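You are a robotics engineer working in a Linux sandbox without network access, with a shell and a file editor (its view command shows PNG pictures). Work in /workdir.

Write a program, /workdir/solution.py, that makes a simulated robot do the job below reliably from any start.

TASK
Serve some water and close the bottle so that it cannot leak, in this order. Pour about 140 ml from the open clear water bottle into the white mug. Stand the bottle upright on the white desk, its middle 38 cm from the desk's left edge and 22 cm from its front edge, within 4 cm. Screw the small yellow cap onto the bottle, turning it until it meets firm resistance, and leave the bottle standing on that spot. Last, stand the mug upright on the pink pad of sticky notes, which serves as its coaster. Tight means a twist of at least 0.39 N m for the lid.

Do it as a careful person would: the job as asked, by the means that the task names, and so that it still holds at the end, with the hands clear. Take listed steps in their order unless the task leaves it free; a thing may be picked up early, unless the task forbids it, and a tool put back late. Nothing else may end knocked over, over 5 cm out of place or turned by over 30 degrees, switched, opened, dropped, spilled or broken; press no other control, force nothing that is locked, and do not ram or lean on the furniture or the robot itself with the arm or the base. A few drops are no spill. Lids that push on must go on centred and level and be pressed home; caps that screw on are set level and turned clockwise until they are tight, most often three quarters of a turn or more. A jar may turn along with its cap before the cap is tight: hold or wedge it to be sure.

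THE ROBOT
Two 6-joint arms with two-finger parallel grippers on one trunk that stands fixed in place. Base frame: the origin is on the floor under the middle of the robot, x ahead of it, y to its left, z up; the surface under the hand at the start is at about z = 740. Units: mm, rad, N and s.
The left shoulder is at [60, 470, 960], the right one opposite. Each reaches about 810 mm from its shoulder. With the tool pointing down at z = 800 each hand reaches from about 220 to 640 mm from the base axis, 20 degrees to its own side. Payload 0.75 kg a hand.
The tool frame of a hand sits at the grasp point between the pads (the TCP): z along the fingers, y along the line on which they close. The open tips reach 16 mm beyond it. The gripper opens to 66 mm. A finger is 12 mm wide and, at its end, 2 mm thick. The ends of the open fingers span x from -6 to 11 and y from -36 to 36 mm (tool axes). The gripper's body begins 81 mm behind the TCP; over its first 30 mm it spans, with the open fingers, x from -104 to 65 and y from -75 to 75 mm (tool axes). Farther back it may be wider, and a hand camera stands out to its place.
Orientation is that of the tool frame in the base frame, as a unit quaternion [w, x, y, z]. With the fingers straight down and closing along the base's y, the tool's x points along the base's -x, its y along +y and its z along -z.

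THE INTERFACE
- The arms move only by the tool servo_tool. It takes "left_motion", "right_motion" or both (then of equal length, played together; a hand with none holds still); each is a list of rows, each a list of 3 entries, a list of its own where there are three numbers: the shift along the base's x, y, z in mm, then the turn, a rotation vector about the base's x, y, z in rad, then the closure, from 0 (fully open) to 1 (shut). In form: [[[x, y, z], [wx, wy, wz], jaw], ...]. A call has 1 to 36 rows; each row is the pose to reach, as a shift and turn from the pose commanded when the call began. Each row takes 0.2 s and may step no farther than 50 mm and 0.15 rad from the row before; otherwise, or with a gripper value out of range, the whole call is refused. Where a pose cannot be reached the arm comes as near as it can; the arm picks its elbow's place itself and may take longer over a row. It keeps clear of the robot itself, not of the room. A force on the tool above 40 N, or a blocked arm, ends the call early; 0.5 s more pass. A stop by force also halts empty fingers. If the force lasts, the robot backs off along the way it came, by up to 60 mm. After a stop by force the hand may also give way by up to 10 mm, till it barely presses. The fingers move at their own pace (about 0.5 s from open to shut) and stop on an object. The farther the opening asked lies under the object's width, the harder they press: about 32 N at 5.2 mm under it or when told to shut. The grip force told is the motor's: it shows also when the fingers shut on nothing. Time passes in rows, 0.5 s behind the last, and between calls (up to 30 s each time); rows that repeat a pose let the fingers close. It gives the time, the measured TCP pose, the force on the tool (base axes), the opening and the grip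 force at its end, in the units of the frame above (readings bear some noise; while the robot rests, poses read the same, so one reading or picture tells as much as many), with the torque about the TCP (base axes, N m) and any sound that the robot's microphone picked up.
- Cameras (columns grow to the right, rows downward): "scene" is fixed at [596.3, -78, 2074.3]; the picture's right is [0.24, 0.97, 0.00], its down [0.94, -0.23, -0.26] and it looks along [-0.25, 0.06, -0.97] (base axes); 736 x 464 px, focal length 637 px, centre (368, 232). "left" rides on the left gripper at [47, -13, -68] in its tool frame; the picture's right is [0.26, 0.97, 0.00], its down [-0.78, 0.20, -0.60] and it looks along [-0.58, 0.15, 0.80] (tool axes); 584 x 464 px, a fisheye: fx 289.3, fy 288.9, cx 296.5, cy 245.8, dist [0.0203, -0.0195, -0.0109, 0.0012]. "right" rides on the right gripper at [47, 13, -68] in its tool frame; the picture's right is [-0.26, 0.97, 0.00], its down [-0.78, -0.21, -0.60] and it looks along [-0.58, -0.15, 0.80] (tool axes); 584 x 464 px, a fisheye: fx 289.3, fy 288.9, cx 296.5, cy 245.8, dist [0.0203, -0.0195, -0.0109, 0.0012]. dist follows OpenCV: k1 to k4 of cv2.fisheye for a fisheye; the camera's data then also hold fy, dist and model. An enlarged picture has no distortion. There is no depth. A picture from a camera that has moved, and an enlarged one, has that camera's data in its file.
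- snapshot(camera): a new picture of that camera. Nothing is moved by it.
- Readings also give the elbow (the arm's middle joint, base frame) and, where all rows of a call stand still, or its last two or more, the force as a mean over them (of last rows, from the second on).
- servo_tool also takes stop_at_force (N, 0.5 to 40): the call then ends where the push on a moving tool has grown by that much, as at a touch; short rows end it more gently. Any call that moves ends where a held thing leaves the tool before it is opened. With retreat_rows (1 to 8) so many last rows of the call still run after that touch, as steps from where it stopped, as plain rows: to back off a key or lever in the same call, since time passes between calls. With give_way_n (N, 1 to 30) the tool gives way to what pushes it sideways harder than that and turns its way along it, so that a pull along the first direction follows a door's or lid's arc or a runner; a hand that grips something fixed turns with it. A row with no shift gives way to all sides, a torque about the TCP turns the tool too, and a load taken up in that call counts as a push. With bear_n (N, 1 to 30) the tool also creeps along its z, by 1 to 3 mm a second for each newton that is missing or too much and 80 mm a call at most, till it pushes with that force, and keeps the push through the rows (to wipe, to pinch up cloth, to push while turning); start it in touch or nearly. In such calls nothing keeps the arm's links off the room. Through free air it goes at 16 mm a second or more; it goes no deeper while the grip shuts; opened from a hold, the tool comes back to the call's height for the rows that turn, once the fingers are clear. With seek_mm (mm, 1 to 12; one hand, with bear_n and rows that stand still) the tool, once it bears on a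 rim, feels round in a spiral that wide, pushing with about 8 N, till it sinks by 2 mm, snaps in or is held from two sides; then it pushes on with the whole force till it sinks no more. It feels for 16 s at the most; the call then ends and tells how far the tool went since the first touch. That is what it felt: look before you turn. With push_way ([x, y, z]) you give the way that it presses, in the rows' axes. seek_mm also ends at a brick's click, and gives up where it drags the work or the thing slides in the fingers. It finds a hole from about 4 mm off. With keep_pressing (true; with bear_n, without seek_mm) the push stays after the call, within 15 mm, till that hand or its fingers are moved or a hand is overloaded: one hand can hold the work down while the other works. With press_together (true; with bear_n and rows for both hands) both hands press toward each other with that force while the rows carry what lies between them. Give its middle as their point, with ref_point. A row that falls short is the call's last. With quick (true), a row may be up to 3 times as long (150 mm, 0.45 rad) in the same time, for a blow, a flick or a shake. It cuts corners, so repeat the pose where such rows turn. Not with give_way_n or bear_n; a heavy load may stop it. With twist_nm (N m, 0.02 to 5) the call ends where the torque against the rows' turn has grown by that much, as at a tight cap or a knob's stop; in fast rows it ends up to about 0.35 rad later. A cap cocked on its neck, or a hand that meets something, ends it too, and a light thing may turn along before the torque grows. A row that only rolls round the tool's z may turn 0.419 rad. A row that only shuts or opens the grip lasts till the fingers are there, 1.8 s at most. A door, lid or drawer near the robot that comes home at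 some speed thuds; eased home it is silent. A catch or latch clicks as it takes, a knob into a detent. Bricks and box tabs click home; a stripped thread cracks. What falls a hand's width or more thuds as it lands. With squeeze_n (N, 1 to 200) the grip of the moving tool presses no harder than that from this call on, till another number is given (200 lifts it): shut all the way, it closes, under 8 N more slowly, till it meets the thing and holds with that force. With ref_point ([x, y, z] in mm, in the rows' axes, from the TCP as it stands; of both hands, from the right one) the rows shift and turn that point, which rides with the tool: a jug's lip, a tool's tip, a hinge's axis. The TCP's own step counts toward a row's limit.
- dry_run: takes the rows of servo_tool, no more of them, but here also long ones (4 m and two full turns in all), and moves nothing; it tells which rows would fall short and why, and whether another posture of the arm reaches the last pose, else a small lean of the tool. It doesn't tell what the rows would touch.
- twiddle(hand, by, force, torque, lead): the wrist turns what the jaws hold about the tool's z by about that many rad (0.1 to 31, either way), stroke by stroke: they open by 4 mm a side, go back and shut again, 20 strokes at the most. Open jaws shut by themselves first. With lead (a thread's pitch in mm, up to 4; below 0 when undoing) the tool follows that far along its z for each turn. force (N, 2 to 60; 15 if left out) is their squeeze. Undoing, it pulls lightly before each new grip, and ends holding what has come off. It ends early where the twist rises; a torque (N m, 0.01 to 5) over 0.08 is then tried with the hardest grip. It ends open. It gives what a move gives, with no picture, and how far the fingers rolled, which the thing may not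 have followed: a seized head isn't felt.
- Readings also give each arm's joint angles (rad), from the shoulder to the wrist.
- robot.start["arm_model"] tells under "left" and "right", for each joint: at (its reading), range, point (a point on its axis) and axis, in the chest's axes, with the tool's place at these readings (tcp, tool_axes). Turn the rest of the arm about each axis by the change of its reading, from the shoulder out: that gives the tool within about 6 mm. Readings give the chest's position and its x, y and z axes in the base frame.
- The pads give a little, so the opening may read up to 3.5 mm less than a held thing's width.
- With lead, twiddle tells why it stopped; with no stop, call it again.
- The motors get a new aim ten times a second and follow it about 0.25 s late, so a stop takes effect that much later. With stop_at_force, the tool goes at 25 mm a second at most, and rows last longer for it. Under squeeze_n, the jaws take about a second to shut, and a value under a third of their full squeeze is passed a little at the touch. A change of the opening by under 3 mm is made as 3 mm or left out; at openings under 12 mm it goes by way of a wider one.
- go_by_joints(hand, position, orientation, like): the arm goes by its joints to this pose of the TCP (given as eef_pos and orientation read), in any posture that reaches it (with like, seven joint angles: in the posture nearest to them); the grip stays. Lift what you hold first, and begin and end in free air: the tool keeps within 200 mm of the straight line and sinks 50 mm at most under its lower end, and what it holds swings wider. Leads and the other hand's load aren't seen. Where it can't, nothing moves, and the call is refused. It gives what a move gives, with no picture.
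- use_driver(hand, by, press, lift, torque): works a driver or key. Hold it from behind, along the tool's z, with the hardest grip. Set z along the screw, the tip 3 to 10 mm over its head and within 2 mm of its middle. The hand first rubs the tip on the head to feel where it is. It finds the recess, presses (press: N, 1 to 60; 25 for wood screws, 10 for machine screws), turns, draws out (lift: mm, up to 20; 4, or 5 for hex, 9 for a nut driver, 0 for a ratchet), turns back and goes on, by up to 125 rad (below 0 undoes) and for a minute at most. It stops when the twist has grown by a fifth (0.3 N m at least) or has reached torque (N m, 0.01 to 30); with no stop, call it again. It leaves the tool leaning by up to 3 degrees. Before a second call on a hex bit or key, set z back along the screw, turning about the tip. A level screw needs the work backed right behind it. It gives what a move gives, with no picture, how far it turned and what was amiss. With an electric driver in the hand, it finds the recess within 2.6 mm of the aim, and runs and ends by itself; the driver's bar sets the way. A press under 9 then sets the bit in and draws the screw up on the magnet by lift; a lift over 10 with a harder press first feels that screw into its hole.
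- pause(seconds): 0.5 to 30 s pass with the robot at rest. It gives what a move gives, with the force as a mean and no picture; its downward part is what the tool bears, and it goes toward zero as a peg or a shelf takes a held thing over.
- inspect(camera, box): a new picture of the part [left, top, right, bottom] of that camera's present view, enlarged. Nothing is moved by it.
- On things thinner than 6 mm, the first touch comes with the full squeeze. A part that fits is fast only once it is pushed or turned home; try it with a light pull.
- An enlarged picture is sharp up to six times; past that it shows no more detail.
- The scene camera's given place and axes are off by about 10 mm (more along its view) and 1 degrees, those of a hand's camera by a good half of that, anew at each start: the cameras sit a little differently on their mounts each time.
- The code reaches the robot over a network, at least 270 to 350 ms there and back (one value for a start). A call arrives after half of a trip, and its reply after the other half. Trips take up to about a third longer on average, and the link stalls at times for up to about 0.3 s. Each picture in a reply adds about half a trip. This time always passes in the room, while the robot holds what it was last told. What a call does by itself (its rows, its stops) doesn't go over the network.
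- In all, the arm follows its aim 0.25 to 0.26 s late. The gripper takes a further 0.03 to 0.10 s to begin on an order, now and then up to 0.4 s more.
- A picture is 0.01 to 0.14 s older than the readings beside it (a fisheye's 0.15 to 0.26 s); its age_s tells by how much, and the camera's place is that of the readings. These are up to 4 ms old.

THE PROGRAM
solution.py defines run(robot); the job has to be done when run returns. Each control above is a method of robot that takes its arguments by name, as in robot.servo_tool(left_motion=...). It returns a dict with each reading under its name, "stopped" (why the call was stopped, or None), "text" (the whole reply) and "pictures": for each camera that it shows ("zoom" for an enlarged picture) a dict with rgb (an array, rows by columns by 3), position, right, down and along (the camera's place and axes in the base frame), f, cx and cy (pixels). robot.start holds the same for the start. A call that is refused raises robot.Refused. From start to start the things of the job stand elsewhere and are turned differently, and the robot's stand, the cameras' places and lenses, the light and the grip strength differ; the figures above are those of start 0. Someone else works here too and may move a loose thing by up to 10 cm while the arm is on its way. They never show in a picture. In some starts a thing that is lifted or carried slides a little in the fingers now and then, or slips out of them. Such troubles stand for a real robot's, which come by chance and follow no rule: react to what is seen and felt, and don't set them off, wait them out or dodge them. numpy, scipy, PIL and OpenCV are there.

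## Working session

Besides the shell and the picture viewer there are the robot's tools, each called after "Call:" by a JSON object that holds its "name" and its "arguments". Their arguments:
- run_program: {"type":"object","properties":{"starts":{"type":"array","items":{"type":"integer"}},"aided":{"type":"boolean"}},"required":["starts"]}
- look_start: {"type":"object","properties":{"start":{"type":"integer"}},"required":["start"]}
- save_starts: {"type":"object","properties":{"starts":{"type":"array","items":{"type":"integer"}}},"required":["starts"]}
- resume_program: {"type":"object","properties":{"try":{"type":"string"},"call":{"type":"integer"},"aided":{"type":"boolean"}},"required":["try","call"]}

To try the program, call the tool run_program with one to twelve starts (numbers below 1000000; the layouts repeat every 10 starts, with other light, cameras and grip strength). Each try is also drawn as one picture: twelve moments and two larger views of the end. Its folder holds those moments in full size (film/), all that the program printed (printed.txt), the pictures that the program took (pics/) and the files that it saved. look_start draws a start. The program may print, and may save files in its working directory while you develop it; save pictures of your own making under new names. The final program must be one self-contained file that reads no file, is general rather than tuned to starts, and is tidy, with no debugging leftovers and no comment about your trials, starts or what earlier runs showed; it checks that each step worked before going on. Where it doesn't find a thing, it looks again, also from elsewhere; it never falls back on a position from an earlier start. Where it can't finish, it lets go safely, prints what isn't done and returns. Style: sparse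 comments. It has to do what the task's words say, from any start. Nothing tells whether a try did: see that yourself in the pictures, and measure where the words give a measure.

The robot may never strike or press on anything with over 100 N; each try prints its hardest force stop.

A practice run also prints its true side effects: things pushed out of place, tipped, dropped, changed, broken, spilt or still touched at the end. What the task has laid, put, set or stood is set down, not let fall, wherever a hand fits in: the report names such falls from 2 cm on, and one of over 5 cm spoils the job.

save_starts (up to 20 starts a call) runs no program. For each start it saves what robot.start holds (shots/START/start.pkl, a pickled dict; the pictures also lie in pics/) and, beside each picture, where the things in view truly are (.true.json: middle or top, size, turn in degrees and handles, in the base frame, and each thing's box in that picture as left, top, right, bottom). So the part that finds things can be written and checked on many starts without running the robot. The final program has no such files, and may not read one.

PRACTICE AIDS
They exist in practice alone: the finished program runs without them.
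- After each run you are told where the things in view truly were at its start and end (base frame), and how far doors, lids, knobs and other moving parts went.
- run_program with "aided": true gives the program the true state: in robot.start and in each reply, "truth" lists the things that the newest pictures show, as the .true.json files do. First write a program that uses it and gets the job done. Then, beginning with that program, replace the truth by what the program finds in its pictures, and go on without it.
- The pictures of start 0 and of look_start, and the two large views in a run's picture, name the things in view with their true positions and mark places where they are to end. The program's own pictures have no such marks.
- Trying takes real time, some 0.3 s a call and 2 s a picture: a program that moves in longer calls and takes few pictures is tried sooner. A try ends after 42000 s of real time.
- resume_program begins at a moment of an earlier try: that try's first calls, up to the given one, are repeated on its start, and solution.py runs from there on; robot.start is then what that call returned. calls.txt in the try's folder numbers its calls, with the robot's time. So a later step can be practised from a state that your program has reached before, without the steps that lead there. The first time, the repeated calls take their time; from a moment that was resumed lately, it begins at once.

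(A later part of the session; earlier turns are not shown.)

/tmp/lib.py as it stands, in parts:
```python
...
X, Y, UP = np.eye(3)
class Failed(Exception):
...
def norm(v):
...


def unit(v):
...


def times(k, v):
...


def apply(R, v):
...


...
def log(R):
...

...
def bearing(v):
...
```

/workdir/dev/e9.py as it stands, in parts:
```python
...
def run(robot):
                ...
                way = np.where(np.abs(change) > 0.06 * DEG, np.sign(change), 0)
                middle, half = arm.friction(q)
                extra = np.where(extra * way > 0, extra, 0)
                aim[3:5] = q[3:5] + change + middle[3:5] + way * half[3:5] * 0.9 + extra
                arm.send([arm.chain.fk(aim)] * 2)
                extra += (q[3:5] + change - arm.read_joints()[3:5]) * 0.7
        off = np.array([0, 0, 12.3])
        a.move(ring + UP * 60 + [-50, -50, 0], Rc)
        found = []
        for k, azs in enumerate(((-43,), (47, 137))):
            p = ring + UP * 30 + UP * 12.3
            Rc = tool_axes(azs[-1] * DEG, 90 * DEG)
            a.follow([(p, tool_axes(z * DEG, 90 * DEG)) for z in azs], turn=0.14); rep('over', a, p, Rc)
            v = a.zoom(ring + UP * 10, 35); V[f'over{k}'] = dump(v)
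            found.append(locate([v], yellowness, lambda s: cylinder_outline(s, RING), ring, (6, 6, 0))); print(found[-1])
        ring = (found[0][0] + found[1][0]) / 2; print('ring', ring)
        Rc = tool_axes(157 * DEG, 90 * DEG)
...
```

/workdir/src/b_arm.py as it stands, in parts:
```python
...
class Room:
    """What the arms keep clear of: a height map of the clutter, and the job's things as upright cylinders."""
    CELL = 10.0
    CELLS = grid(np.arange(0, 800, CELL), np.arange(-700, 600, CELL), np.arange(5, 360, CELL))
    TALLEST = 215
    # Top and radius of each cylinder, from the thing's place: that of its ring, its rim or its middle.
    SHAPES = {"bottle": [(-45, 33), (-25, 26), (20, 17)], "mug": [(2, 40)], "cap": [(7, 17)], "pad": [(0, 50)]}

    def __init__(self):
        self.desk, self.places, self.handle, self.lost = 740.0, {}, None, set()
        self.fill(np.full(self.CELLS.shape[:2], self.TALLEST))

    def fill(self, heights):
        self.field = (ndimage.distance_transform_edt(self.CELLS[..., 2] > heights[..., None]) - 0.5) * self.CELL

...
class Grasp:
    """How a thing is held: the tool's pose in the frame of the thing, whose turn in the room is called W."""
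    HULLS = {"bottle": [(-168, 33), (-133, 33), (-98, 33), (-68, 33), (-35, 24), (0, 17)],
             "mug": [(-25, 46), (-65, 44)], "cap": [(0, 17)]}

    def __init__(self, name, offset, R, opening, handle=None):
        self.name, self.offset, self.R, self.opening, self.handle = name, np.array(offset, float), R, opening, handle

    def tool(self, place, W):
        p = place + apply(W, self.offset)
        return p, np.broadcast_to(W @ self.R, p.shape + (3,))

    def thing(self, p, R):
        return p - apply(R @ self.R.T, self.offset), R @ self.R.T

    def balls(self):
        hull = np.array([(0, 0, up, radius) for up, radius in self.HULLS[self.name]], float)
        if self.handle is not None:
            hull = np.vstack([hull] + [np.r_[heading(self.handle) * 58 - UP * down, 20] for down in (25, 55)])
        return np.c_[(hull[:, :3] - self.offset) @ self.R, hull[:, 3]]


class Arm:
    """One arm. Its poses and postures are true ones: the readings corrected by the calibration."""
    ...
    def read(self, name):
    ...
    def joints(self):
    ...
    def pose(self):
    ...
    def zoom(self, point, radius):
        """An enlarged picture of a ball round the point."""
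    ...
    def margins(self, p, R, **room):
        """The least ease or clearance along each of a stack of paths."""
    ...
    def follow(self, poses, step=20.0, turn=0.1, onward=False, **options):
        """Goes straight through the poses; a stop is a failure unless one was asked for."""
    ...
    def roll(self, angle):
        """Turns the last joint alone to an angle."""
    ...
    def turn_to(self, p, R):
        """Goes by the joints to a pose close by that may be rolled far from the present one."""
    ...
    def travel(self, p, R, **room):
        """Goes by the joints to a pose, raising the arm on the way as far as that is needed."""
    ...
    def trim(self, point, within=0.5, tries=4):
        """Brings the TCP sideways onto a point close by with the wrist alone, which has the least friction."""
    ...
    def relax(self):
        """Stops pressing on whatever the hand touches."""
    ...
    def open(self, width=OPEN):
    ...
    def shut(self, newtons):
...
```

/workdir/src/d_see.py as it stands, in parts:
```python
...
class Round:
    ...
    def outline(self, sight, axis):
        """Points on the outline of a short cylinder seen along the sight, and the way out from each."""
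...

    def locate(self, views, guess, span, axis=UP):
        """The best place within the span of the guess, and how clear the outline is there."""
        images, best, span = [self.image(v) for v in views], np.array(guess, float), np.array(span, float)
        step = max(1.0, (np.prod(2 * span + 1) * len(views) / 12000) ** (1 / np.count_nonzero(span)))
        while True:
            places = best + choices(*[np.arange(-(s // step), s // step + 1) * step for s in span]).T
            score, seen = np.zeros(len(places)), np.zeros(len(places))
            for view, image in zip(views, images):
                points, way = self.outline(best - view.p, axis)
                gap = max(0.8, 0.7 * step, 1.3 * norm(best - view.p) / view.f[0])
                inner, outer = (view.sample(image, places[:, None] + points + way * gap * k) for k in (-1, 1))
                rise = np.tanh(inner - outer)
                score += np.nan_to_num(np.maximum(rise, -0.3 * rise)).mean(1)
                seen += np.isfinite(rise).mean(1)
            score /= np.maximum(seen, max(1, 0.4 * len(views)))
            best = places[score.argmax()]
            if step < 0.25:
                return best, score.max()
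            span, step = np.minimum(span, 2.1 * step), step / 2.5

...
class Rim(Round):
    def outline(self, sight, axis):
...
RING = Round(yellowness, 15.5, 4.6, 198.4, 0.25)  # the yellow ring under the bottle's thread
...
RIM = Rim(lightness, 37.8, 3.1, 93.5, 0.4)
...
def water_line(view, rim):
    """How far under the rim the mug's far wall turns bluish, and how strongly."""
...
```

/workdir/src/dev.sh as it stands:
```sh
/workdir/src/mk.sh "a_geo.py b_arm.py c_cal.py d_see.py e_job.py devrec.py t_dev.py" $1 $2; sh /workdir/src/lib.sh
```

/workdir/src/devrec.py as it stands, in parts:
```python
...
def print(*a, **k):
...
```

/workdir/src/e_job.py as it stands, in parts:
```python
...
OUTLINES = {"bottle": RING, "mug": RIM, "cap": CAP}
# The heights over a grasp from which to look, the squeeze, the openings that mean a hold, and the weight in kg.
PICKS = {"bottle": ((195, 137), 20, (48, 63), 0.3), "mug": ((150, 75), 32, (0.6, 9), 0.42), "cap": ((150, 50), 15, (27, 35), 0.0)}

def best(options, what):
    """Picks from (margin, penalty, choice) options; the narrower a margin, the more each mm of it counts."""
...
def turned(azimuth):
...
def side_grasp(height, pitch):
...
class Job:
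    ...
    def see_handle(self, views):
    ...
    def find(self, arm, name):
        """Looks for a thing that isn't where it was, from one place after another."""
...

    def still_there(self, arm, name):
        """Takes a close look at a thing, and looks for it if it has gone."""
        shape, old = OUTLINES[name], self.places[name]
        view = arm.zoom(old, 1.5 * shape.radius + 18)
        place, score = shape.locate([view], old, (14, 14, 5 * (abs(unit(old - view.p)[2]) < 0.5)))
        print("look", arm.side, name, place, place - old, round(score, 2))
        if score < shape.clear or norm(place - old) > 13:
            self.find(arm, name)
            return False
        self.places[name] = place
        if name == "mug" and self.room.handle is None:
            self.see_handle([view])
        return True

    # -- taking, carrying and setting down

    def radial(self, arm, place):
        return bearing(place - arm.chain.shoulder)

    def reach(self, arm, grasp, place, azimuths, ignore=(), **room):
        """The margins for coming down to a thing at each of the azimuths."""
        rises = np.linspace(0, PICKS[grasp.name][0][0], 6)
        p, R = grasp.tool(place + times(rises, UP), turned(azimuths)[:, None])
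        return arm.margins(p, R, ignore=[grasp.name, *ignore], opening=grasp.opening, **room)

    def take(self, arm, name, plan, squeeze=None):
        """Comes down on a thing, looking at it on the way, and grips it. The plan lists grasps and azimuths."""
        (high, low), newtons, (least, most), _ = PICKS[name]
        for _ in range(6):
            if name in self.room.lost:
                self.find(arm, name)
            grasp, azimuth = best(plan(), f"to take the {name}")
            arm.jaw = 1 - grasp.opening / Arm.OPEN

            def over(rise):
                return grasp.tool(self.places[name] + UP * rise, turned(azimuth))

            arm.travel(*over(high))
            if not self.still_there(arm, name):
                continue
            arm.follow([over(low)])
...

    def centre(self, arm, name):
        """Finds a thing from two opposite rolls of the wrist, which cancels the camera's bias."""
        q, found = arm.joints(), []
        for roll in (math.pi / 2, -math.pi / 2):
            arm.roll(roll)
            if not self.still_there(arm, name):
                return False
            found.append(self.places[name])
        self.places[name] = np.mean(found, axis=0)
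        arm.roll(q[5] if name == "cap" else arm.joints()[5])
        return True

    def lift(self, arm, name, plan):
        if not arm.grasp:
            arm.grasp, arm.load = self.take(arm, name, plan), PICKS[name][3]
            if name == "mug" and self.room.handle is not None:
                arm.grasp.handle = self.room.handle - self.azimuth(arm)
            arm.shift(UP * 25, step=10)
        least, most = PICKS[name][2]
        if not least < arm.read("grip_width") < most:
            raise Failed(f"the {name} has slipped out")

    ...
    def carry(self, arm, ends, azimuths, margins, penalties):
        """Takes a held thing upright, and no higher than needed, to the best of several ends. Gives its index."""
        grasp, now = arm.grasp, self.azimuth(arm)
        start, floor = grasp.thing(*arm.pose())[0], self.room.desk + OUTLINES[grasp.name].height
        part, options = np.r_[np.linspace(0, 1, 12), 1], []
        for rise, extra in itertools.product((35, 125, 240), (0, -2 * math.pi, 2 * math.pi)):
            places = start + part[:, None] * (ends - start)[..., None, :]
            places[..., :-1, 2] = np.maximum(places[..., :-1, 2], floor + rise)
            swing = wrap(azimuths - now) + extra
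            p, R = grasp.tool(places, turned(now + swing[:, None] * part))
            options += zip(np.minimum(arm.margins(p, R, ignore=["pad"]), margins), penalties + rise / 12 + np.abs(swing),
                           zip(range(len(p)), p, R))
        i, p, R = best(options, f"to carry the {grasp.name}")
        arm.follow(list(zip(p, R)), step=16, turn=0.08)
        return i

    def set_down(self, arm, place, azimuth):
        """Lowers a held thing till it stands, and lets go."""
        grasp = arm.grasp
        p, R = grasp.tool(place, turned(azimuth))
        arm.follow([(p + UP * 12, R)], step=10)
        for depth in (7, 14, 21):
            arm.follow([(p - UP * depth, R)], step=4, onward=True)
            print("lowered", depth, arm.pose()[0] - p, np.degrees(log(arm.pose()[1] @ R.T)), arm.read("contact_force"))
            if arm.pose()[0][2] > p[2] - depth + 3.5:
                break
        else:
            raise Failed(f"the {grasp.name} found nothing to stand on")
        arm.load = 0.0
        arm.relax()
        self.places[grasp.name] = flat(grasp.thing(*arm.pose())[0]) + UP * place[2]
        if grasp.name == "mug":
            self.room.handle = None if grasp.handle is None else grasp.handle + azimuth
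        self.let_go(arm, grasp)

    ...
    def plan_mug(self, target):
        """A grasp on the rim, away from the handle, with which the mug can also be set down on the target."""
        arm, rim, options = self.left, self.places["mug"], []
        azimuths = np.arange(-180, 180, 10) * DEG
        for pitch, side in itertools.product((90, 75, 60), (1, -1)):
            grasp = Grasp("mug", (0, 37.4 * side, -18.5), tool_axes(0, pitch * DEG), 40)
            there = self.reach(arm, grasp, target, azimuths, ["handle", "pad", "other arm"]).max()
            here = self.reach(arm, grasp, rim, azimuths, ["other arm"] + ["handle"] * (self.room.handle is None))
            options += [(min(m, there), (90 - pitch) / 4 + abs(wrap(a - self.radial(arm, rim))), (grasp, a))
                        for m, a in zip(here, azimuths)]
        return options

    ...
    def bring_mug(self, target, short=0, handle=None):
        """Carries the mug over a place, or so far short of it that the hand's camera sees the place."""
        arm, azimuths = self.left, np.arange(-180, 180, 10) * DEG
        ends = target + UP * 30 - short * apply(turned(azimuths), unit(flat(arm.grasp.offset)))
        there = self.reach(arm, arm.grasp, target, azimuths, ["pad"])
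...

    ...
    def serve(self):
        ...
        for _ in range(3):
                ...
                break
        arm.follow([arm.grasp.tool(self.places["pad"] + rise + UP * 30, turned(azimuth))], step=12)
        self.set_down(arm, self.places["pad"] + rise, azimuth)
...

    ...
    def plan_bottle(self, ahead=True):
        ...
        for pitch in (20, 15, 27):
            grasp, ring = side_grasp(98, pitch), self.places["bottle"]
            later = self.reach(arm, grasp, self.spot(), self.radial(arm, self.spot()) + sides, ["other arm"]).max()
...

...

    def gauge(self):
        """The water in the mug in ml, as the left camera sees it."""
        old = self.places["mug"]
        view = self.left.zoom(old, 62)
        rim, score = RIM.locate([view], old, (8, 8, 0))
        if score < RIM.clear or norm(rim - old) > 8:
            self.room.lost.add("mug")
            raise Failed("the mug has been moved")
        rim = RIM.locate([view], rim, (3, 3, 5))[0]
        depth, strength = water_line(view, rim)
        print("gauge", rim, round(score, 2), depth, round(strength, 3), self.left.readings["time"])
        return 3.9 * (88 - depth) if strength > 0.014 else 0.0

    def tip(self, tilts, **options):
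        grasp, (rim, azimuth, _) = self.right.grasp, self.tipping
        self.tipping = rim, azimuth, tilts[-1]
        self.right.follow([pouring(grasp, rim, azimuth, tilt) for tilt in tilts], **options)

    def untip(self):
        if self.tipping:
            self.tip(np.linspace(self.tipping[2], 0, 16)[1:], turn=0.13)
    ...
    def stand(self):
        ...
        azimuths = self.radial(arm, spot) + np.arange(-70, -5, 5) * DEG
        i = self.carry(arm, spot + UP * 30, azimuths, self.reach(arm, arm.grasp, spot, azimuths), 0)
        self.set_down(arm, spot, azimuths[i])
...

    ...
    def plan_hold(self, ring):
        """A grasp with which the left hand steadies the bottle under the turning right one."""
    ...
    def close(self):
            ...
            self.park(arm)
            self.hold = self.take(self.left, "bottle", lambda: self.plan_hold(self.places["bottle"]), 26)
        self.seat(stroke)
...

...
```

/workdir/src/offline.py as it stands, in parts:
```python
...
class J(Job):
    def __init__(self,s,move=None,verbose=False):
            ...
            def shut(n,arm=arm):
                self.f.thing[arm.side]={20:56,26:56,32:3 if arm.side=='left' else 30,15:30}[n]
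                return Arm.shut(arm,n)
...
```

View /tmp/a.png

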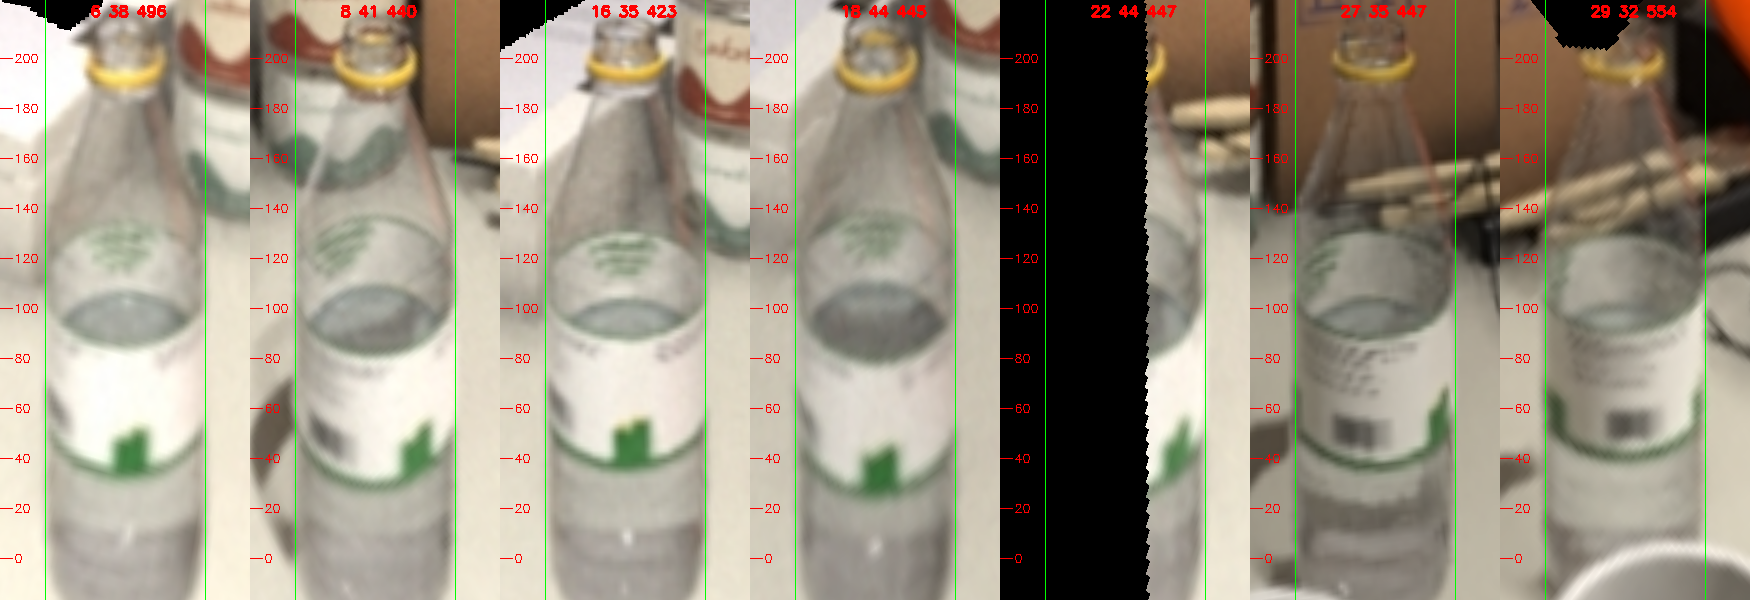

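```bash
cd /workdir/src; python3 - <<'EOF'
s=open('d_see.py').read()
s=s.replace('''    def locate(self, views, guess, span, axis=UP):
        """The best place within the span of the guess, and how clear the outline is there."""''','''    def locate(self, views, guess, span, W=np.eye(3)):
        """The best place within the span of the guess, along the thing's axes, and how clear the outline is there."""''')
s=s.replace("* step for s in span]).T\n","* step for s in span]).T @ W.T\n").replace("self.outline(best - view.p, axis)","self.outline(best - view.p, W[:, 2])")
open('d_see.py','w').write(s)

s=open('b_arm.py').read()
s=s.replace('''    def __init__(self, name, offset, R, opening, handle=None):
        self.name, self.offset, self.R, self.opening, self.handle = name, np.array(offset, float), R, opening, handle
''','''    # The TCP's places for two looks on the way: how far back and how high for the first, how high for the second.
    LOOKS = {"bottle": (100, 72, 37), "mug": (0, 130, 55), "cap": (0, 160, 62)}

    def __init__(self, name, offset, R, opening):
        self.name, self.offset, self.R, self.opening, self.handle = name, np.array(offset, float), R, opening, None
''')
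s=s.replace('''    def thing(self, p, R):''','''    def approach(self, place, W):
        """Five poses: those of the two looks, and on down to the grasp."""
        back, far, near = np.subtract(self.LOOKS[self.name], UP[::-1] * 0 + [0, self.offset[2], self.offset[2]])
        shifts, W = np.vstack([(-back, 0, far), times(np.linspace(near, 0, 4), UP)]), W[..., None, :, :]
        return self.tool(place + apply(W, shifts), W)

    def thing(self, p, R):''').replace("UP[::-1] * 0 + [0, self","[0, self")
s=s.replace('''"bottle": [(-168, 33), (-133, 33), (-98, 33), (-68, 33), (-35, 24), (0, 17)]''','''"bottle": [(-170, 33), (-135, 33), (-100, 32), (-68, 31), (-32, 21), (0, 17)]''')
s=s.replace('''"bottle": [(-45, 33), (-25, 26), (20, 17)]''','''"bottle": [(-50, 32), (-25, 24), (20, 17)]''')
open('b_arm.py','w').write(s)

s=open('e_job.py').read()
s=s.replace('''# The heights over a grasp from which to look, the squeeze, the openings that mean a hold, and the weight in kg.
PICKS = {"bottle": ((195, 137), 20, (48, 63), 0.3), "mug": ((150, 75), 32, (0.6, 9), 0.42), "cap": ((150, 50), 15, (27, 35), 0.0)}''','''# The squeeze, the least and the most opening that mean a hold, and the weight in kg.
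PICKS = {"bottle": (26, 44, 63, 0.3), "mug": (32, 0.6, 9, 0.42), "cap": (15, 27, 35, 0.0)}''')
a=s.index('    def still_there(self'); b=s.index('    def centre(self')
s=s[:a]+'''    def still_there(self, arm, name):
        """Takes a close look at a thing, and looks for it if it has gone."""
        shape, old = OUTLINES[name], self.places[name]
        view = arm.zoom(old, 1.5 * shape.radius + 18)
        sight = unit(old - view.p)
        grazing = sight[2] > -0.5
        place, score = shape.locate([view], old, (18, 14, 5) if grazing else (14, 14, 0), turned(bearing(sight)))
        print("look", arm.side, name, place, place - old, round(score, 2), grazing)
        if grazing:
            across = unit(np.cross(sight, UP))
            place = old + across * (across @ (place - old))
        if score < shape.clear or norm(place - old) > 13:
            self.find(arm, name)
            return False
        self.places[name] = place
        if name == "mug" and self.room.handle is None:
            self.see_handle([view])
        return True

    # -- taking, carrying and setting down

    def radial(self, arm, place):
        return bearing(place - arm.chain.shoulder)

    def reach(self, arm, grasp, place, azimuths, ignore=()):
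        """The margins for coming down to a thing at each of the azimuths."""
        return arm.margins(*grasp.approach(place, turned(azimuths)), ignore=[grasp.name, *ignore], opening=grasp.opening)

    def take(self, arm, name, plan):
        """Comes down on a thing, looking at it on the way, and grips it. The plan lists grasps and azimuths."""
        newtons, least, most, _ = PICKS[name]
        for _ in range(6):
            if name in self.room.lost:
                self.find(arm, name)
            grasp, azimuth = best(plan(), f"to take the {name}")
            arm.jaw = 1 - grasp.opening / Arm.OPEN

            def stage(i):
                p, R = grasp.approach(self.places[name], turned(azimuth))
                return p[i], R[i]

            arm.travel(*stage(0))
            if not self.still_there(arm, name):
                continue
            arm.follow([stage(1)])
            if not (self.centre(arm, name) if name == "cap" else self.still_there(arm, name)):
                continue
            arm.turn_to(*stage(1))
            arm.follow([stage(2)], step=15)
            arm.trim(stage(2)[0], within=1.2, tries=3)
            arm.follow([stage(4)], step=12)
            arm.trim(stage(4)[0], within=1.2, tries=3)
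            width = arm.shut(newtons)
            print("took", name, width, arm.pose()[0] - stage(4)[0], np.degrees(azimuth), grasp.R[2, 2])
            if least < width < most:
                grasp.offset[2] += arm.pose()[0][2] - stage(4)[0][2]
                return grasp
            arm.open(grasp.opening)
            arm.follow([stage(1)])
        raise Failed(f"the {name} couldn't be gripped")

'''+s[b:]
s=s.replace("q, found = arm.joints(), []","found = []").replace('''        arm.roll(q[5] if name == "cap" else arm.joints()[5])\n''','')
s=s.replace('least, most = PICKS[name][2]\n        if not least < arm.read("grip_width") < most:','if arm.read("grip_width") < PICKS[name][1]:')
s=s.replace('lambda: self.plan_hold(self.places["bottle"]), 26)','lambda: self.plan_hold(self.places["bottle"]))')
a=s.index('        arm.follow([(p + UP * 12, R)], step=10)'); b=s.index('        arm.load = 0.0\n        arm.relax()')
s=s[:a]+'''        for i, rise in enumerate(np.arange(arm.pose()[0][2] - p[2] - 9, -25, -9)):
            before = arm.pose()[0][2]
            arm.follow([(p + UP * rise, R)], step=4, onward=i > 0)
            print("lowered", round(rise), arm.pose()[0] - p, np.degrees(log(arm.pose()[1] @ R.T)), arm.read("contact_force"))
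            if i and before - arm.pose()[0][2] < 4.5:
                break
        else:
            raise Failed(f"the {grasp.name} found nothing to stand on")
'''+s[b:]
s=s.replace("(35, 125, 240)","(45, 125, 240)").replace("spot + UP * 30","spot + UP * 50").replace("target + UP * 30","target + UP * 40").replace("rise + UP * 30","rise + UP * 40")
s=s.replace("side_grasp(98, pitch)","side_grasp(80, pitch)").replace("(0, 37.4 * side, -18.5)","(0, 37.4 * side, -25)")
a=s.index('    def gauge(self'); b=s.index('    def tip(self')
s=s[:a]+'''    def gauge(self):
        """The water in the mug in ml, as the left camera sees it; also notes how the bottle lies in the fingers."""
        old, grasp = self.places["mug"], self.right.grasp
        ring, W = grasp.thing(*self.right.pose())
        view = self.left.zoom((2 * old + ring) / 3, 50 + norm(ring - old) / 2) if self.tipping else self.left.zoom(old, 62)
        rim, score = RIM.locate([view], old, (8, 8, 0))
        if score < RIM.clear or norm(rim - old) > 8:
            self.room.lost.add("mug")
            raise Failed("the mug has been moved")
        if self.tipping:
            seen, clear = RING.locate([view], ring, (14, 3, 28), W)
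            print("  ring", (seen - ring) @ W, round(clear, 2), grasp.offset)
            if clear > RING.clear:
                grasp.offset -= np.clip((seen - ring) @ W, -12, 12) * [0.6, 0, 0.6]
        rim = RIM.locate([view], rim, (3, 3, 5))[0]
        depth, strength = water_line(view, rim)
        print("gauge", rim, round(score, 2), depth, round(strength, 3), self.left.readings["time"])
        return 3.9 * (88 - depth) if strength > 0.014 else 0.0

'''+s[b:]
open('e_job.py','w').write(s)
s=open('offline.py').read()
s=s.replace("{20:56,26:56,","{26:56,")
open('offline.py','w').write(s)
EOF
sh dev.sh 020_start20 42; python3 /tmp/m1.py 0 1 2 3 4 5 6 7 8 9; sed -n 40,45p ../runs/020_start20/calls.txt
```

```text
| look into mug 35/35 (15)  | take bottle 12/12 (4) p15 h80 az29 | carry bottle 24/24 (4)  | look into mug 35/35 (15)  | carry bottle 19/19 (4)  | take cap 18/18 (0) p90 h211 az74 | take bottle 13/20 (0) p15 h105 az-12 | take mug 33/33 (8) p60 h173 az-80 | carry mug 12/13 (5)  
 0 ok robot 246s calls 99 cpu 1.9
| look into mug 35/35 (15)  | take bottle 25/29 (3) p20 h80 az-26 | carry bottle 22/34 (6)  | look into mug 35/35 (16)  | carry bottle 24/24 (4)  | take cap 14/14 (0) p90 h211 az74 | take bottle 13/18 (0) p15 h105 az-12 | take mug 30/35 (0) p90 h173 az-50 | carry mug 35/35 (5)  
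 1 ok robot 238s calls 99 cpu 1.9
| look into mug 35/35 (15)  | take bottle 10/13 (0) p20 h80 az2 | carry bottle 22/33 (5)  | look into mug 35/35 (16)  | carry bottle 10/10 (4)  | take cap 16/16 (0) p90 h211 az69 | take bottle 6/6 (8) p15 h122 az-19 | take mug 25/25 (8) p60 h173 az-90 | carry mug 28/30 (6)  
 2 ok robot 244s calls 100 cpu 1.7
| look into mug 35/35 (15)  | take bottle 12/12 (0) p20 h80 az2 | carry bottle 5/12 (5)  | look into mug 35/35 (15)  | carry bottle 15/15 (4)  | take cap 14/14 (0) p90 h211 az69 | take bottle 13/19 (0) p15 h105 az-79 | take mug 34/35 (0) p90 h173 az-30 | carry mug 35/35 (4)  
 3 ok robot 240s calls 99 cpu 1.8
| look into mug 35/35 (15)  | take bottle 15/15 (1) p20 h80 az19 | carry bottle 10/17 (5)  | look into mug 35/35 (15)  | carry bottle 15/15 (4)  | take cap 16/16 (0) p90 h211 az68 | take bottle 13/16 (0) p15 h105 az-11 | take mug 34/35 (0) p90 h173 az-50 | carry mug 24/24 (4)  
 4 ok robot 231s calls 99 cpu 1.8
| look into mug 35/35 (15)  | take bottle 18/20 (0) p20 h80 az7 | carry bottle 30/35 (5)  | look into mug 35/35 (15)  | carry bottle 18/18 (4)  | take cap 14/14 (0) p90 h211 az74 | take bottle 9/9 (8) p15 h122 az-7 | take mug 34/35 (1) p90 h173 az-100 | carry mug 35/35 (4)  
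 5 ok robot 236s calls 99 cpu 1.7
| pour 23/23 (1) [370.   55.  833.5] | take mug 30/35 (4) p75 h173 az-80 | carry mug 35/35 (16)  | look into mug 35/35 (15)  | take bottle 32/32 (1) p20 h80 az-5 | carry bottle 31/33 (5)  | look into mug 35/35 (16)  | carry bottle 31/31 (5)  | take cap 11/11 (0) p90 h211 az69 | take bottle 19/23 (2) p8 h105 az-44 | take mug 26/32 (0) p90 h173 az-80 | carry mug 35/35 (5)  
 6 ok robot 262s calls 110 cpu 3.2
| look into mug 35/35 (15)  | take bottle 15/15 (3) p15 h80 az12 | carry bottle 10/15 (5)  | look into mug 35/35 (15)  | carry bottle 21/21 (5)  | take cap 19/19 (0) p90 h211 az74 | take bottle 26/26 (2) p8 h105 az-32 | take mug 34/35 (1) p90 h173 az-20 | carry mug 35/35 (4)  
 7 ok robot 236s calls 99 cpu 1.9
| look into mug 35/35 (15)  | take bottle 16/16 (1) p20 h80 az24 | carry bottle 22/22 (5)  | look into mug 35/35 (16)  | carry bottle 28/28 (4)  | take cap 22/22 (2) p80 h211 az-37 | take bottle 28/28 (2) p8 h105 az-28 | take mug 34/35 (1) p90 h173 az-80 | carry mug 35/35 (4)  
 8 ok robot 254s calls 108 cpu 1.8
| pour 24/24 (2) [474.06  54.84 833.5 ] | take mug 35/35 (4) p75 h173 az-30 | carry mug 32/35 (25)  | look into mug 35/35 (15)  | take bottle 23/25 (1) p20 h80 az15 | carry bottle 30/34 (4)  | look into mug 35/35 (15)  | carry bottle 34/34 (4)  | take cap 15/15 (0) p90 h211 az69 | take bottle 17/24 (2) p8 h105 az-30 | take mug 34/35 (4) p75 h173 az-80 | carry mug 35/35 (4)  
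 9 ok robot 259s calls 110 cpu 3.1
40 89.2 s servo_tool
41 89.5 s snapshot
42 92.4 s servo_tool
43 117.4 s servo_tool
44 117.8 s inspect
45 122.1 s servo_tool
```

```bash
cd /workdir; grep -n "^REPLAY" solution.py; python3 -c "import ast;ast.parse(open('solution.py').read())"; ls runs | tail -3
```

```text
1292:REPLAY = ('020_start20', 42)
019_start18
019_start19
020_start20
```

Call:
{"name": "resume_program", "arguments": {"try": "020_start20", "call": 42, "aided": true}}

```text
start 20: the program ran to its end; ended at 420 s after 165 calls; force stops 0; side effects: water bottle broken; picture: runs/021_start20/film.png
truly, at the start (base frame, mm): water bottle middle [574.0, -49.0, 846.0], turned 119.0 degrees; mug middle [430.0, 32.0, 787.0], turned -179.0 degrees; sticky notes middle [283.0, 219.0, 745.0], turned 142.0 degrees; wax heater lid middle [346.0, -294.0, 847.0], turned -90.0 degrees; wax heater middle [346.0, -294.0, 783.0], turned -90.0 degrees; heater dial middle [312.0, -382.0, 786.0], turned to 0.0 degrees (shut 0.0, open 240.0); lid middle [300.0, -140.0, 746.0], turned -90.0 degrees; wax heater cord middle [431.0, -308.0, 747.0]; wax heater plug middle [506.0, -297.0, 760.0], turned -72.0 degrees; round mouse mat middle [575.0, -273.0, 741.0], turned -90.0 degrees; mouse middle [608.0, -226.0, 761.0], turned -82.0 degrees; silver striped mouse middle [615.0, -303.0, 761.0], turned -76.0 degrees; mouse cord middle [630.0, -186.0, 752.0]; screw middle [528.0, 55.0, 742.0], turned -83.0 degrees
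truly, at the end (base frame, mm): water bottle middle [420.0, -82.0, 846.0], turned 89.0 degrees; mug middle [283.0, 206.0, 797.0], turned -107.0 degrees; white desk top top [580.0, -550.0, 740.0], turned -90.0 degrees; sticky notes middle [283.0, 219.0, 745.0], turned 142.0 degrees; wax heater lid middle [346.0, -294.0, 847.0], turned -90.0 degrees; heater dial middle [312.0, -382.0, 786.0], turned to 0.0 degrees (shut 0.0, open 240.0); wax heater middle [346.0, -294.0, 783.0], turned -90.0 degrees; lid middle [420.0, -82.0, 950.0], turned 148.0 degrees; wax heater cord middle [431.0, -308.0, 747.0]; bag of terminals middle [397.0, -636.0, 787.0], turned -90.0 degrees; wax heater plug middle [506.0, -297.0, 760.0], turned -72.0 degrees
truly, parts that move: heater dial turns from 0 (shut) to 240 (open) degrees: 0 at the start, 0 to 0 on the way, 0 at the end; carton flap turns from 0 (shut) to 170 (open) degrees: 26.9 at the start, 26.9 to 26.9 on the way, 26.9 at the end
.35 -0.61 -0.09] [-3.8, -7.3, 6.6]
lowered 23 [ 1.43 -0.8  24.98] [ 0.25 -0.5  -0.12] [-6.2, -9.9, 6.5]
lowered 14 [ 2.09 -1.38 16.57] [ 0.4  -0.52 -0.26] [-6.2, -10.5, 7.1]
lowered 5 [ 2.64 -2.31  6.62] [ 0.16 -0.51 -0.7 ] [-4.8, -10.4, 7.7]
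lowered -4 [ 4.74 -0.41  6.01] [ 0.14 -1.68 -0.41] [-3.7, -9.3, 12.4]
look right bottle [435.31 -77.67 936.5 ] [19.4   5.28 -3.96] 0.67 True
== closing the bottle 239.2
look right cap [ 294.02 -139.66  747.28] [-0.08  1.77  0.  ] 0.87 False
look right cap [ 295.02 -140.07  747.28] [ 1.   -0.41  0.  ] 0.88 False
look right cap [ 293.87 -140.88  747.28] [-1.16 -0.81  0.  ] 0.86 False
took cap 31.0 [0.32 2.08 0.18] 74.52969002791222 -1.0
look left bottle [428.98 -82.53 939.86] [13.3 -0.6 -0.6] 0.67 True
look left bottle [434.57 -82.73 938.9 ] [18.68 -2.19 -1.56] 0.72 True
took bottle 53.5 [-0.48 -1.45  0.37] -12.200728298100447 -0.25881904510252074
look right bottle [417.62 -87.88 940.46] [ 1.77 -6.93  0.  ] 0.36 False
look right bottle [418.45 -82.69 940.46] [0.83 5.18 0.  ] 0.42 False
seated [-0.26 -0.15 -0.2 ]
turn 60 0.09 None [-0.03  1.66  1.13] [-0.08, 0.34, -0.23]
turn 120 0.06 None [0.07 1.66 1.04] [0.08, -0.01, -0.31]
turn 180 0.11 None [1.66 0.96 0.9 ] [-0.12, 0.14, -0.36]
turn 240 0.09 None [ 2.62 -1.12  0.5 ] [-0.11, 0.24, -0.35]
turn 254 -0.4 stopped in row 5 (right hand): the torque grew by the amount asked; the commanded pose is now the measured one [ 1.54 -0.63  0.64] [-0.03, 0.16, -0.07]
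turn 258 0.37 None [ 1.04 -0.72  0.98] [-0.15, 0.24, -0.5]
turn 262 0.4 None [ 0.35 -0.51  0.8 ] [-0.13, 0.23, -0.57]
turn 266 0.53 None [-0.15 -0.52  0.84] [-0.13, 0.18, -0.65]
turn 270 0.54 None [-1.14 -0.32  1.57] [-0.09, -0.01, -0.62]
turn 274 0.58 None [-2.32  0.36  1.82] [-0.17, 0.25, -0.66]
turned 274.1080819643396
== standing the mug on the pad 364.5
look left mug [443.88  30.08 836.42] [0.42 0.08 0.  ] 0.64 False
look left mug [443.69  30.36 836.42] [-0.19  0.28  0.  ] 0.81 False
took mug 7.4 [-0.92  2.11  2.2 ] -80.0 -0.8660254037844382
pad [280.   218.   750.56] [280.   216.   750.56]
lowered 34 [-1.37  1.67 36.61] [0.13 0.11 0.5 ] [-1.3, -1.6, 3.5]
lowered 25 [-0.57  1.27 27.67] [-0.1   0.05  0.49] [-0.4, -1.2, 2.9]
lowered 16 [-1.32  1.73 19.03] [-0.14  0.09  0.31] [-1.1, -3.3, 2.8]
lowered 7 [-2.13  3.73  8.51] [0.52 0.48 0.41] [-1.3, 3.0, 1.8]
lowered -2 [1.56 0.83 5.11] [-0.25 -0.58  0.36] [-1.4, 3.5, 10.7]
look left mug [286.4  223.05 845.56] [4.93 4.27 0.  ] 0.71 False
== clearing the hands 411.5
Done.
```

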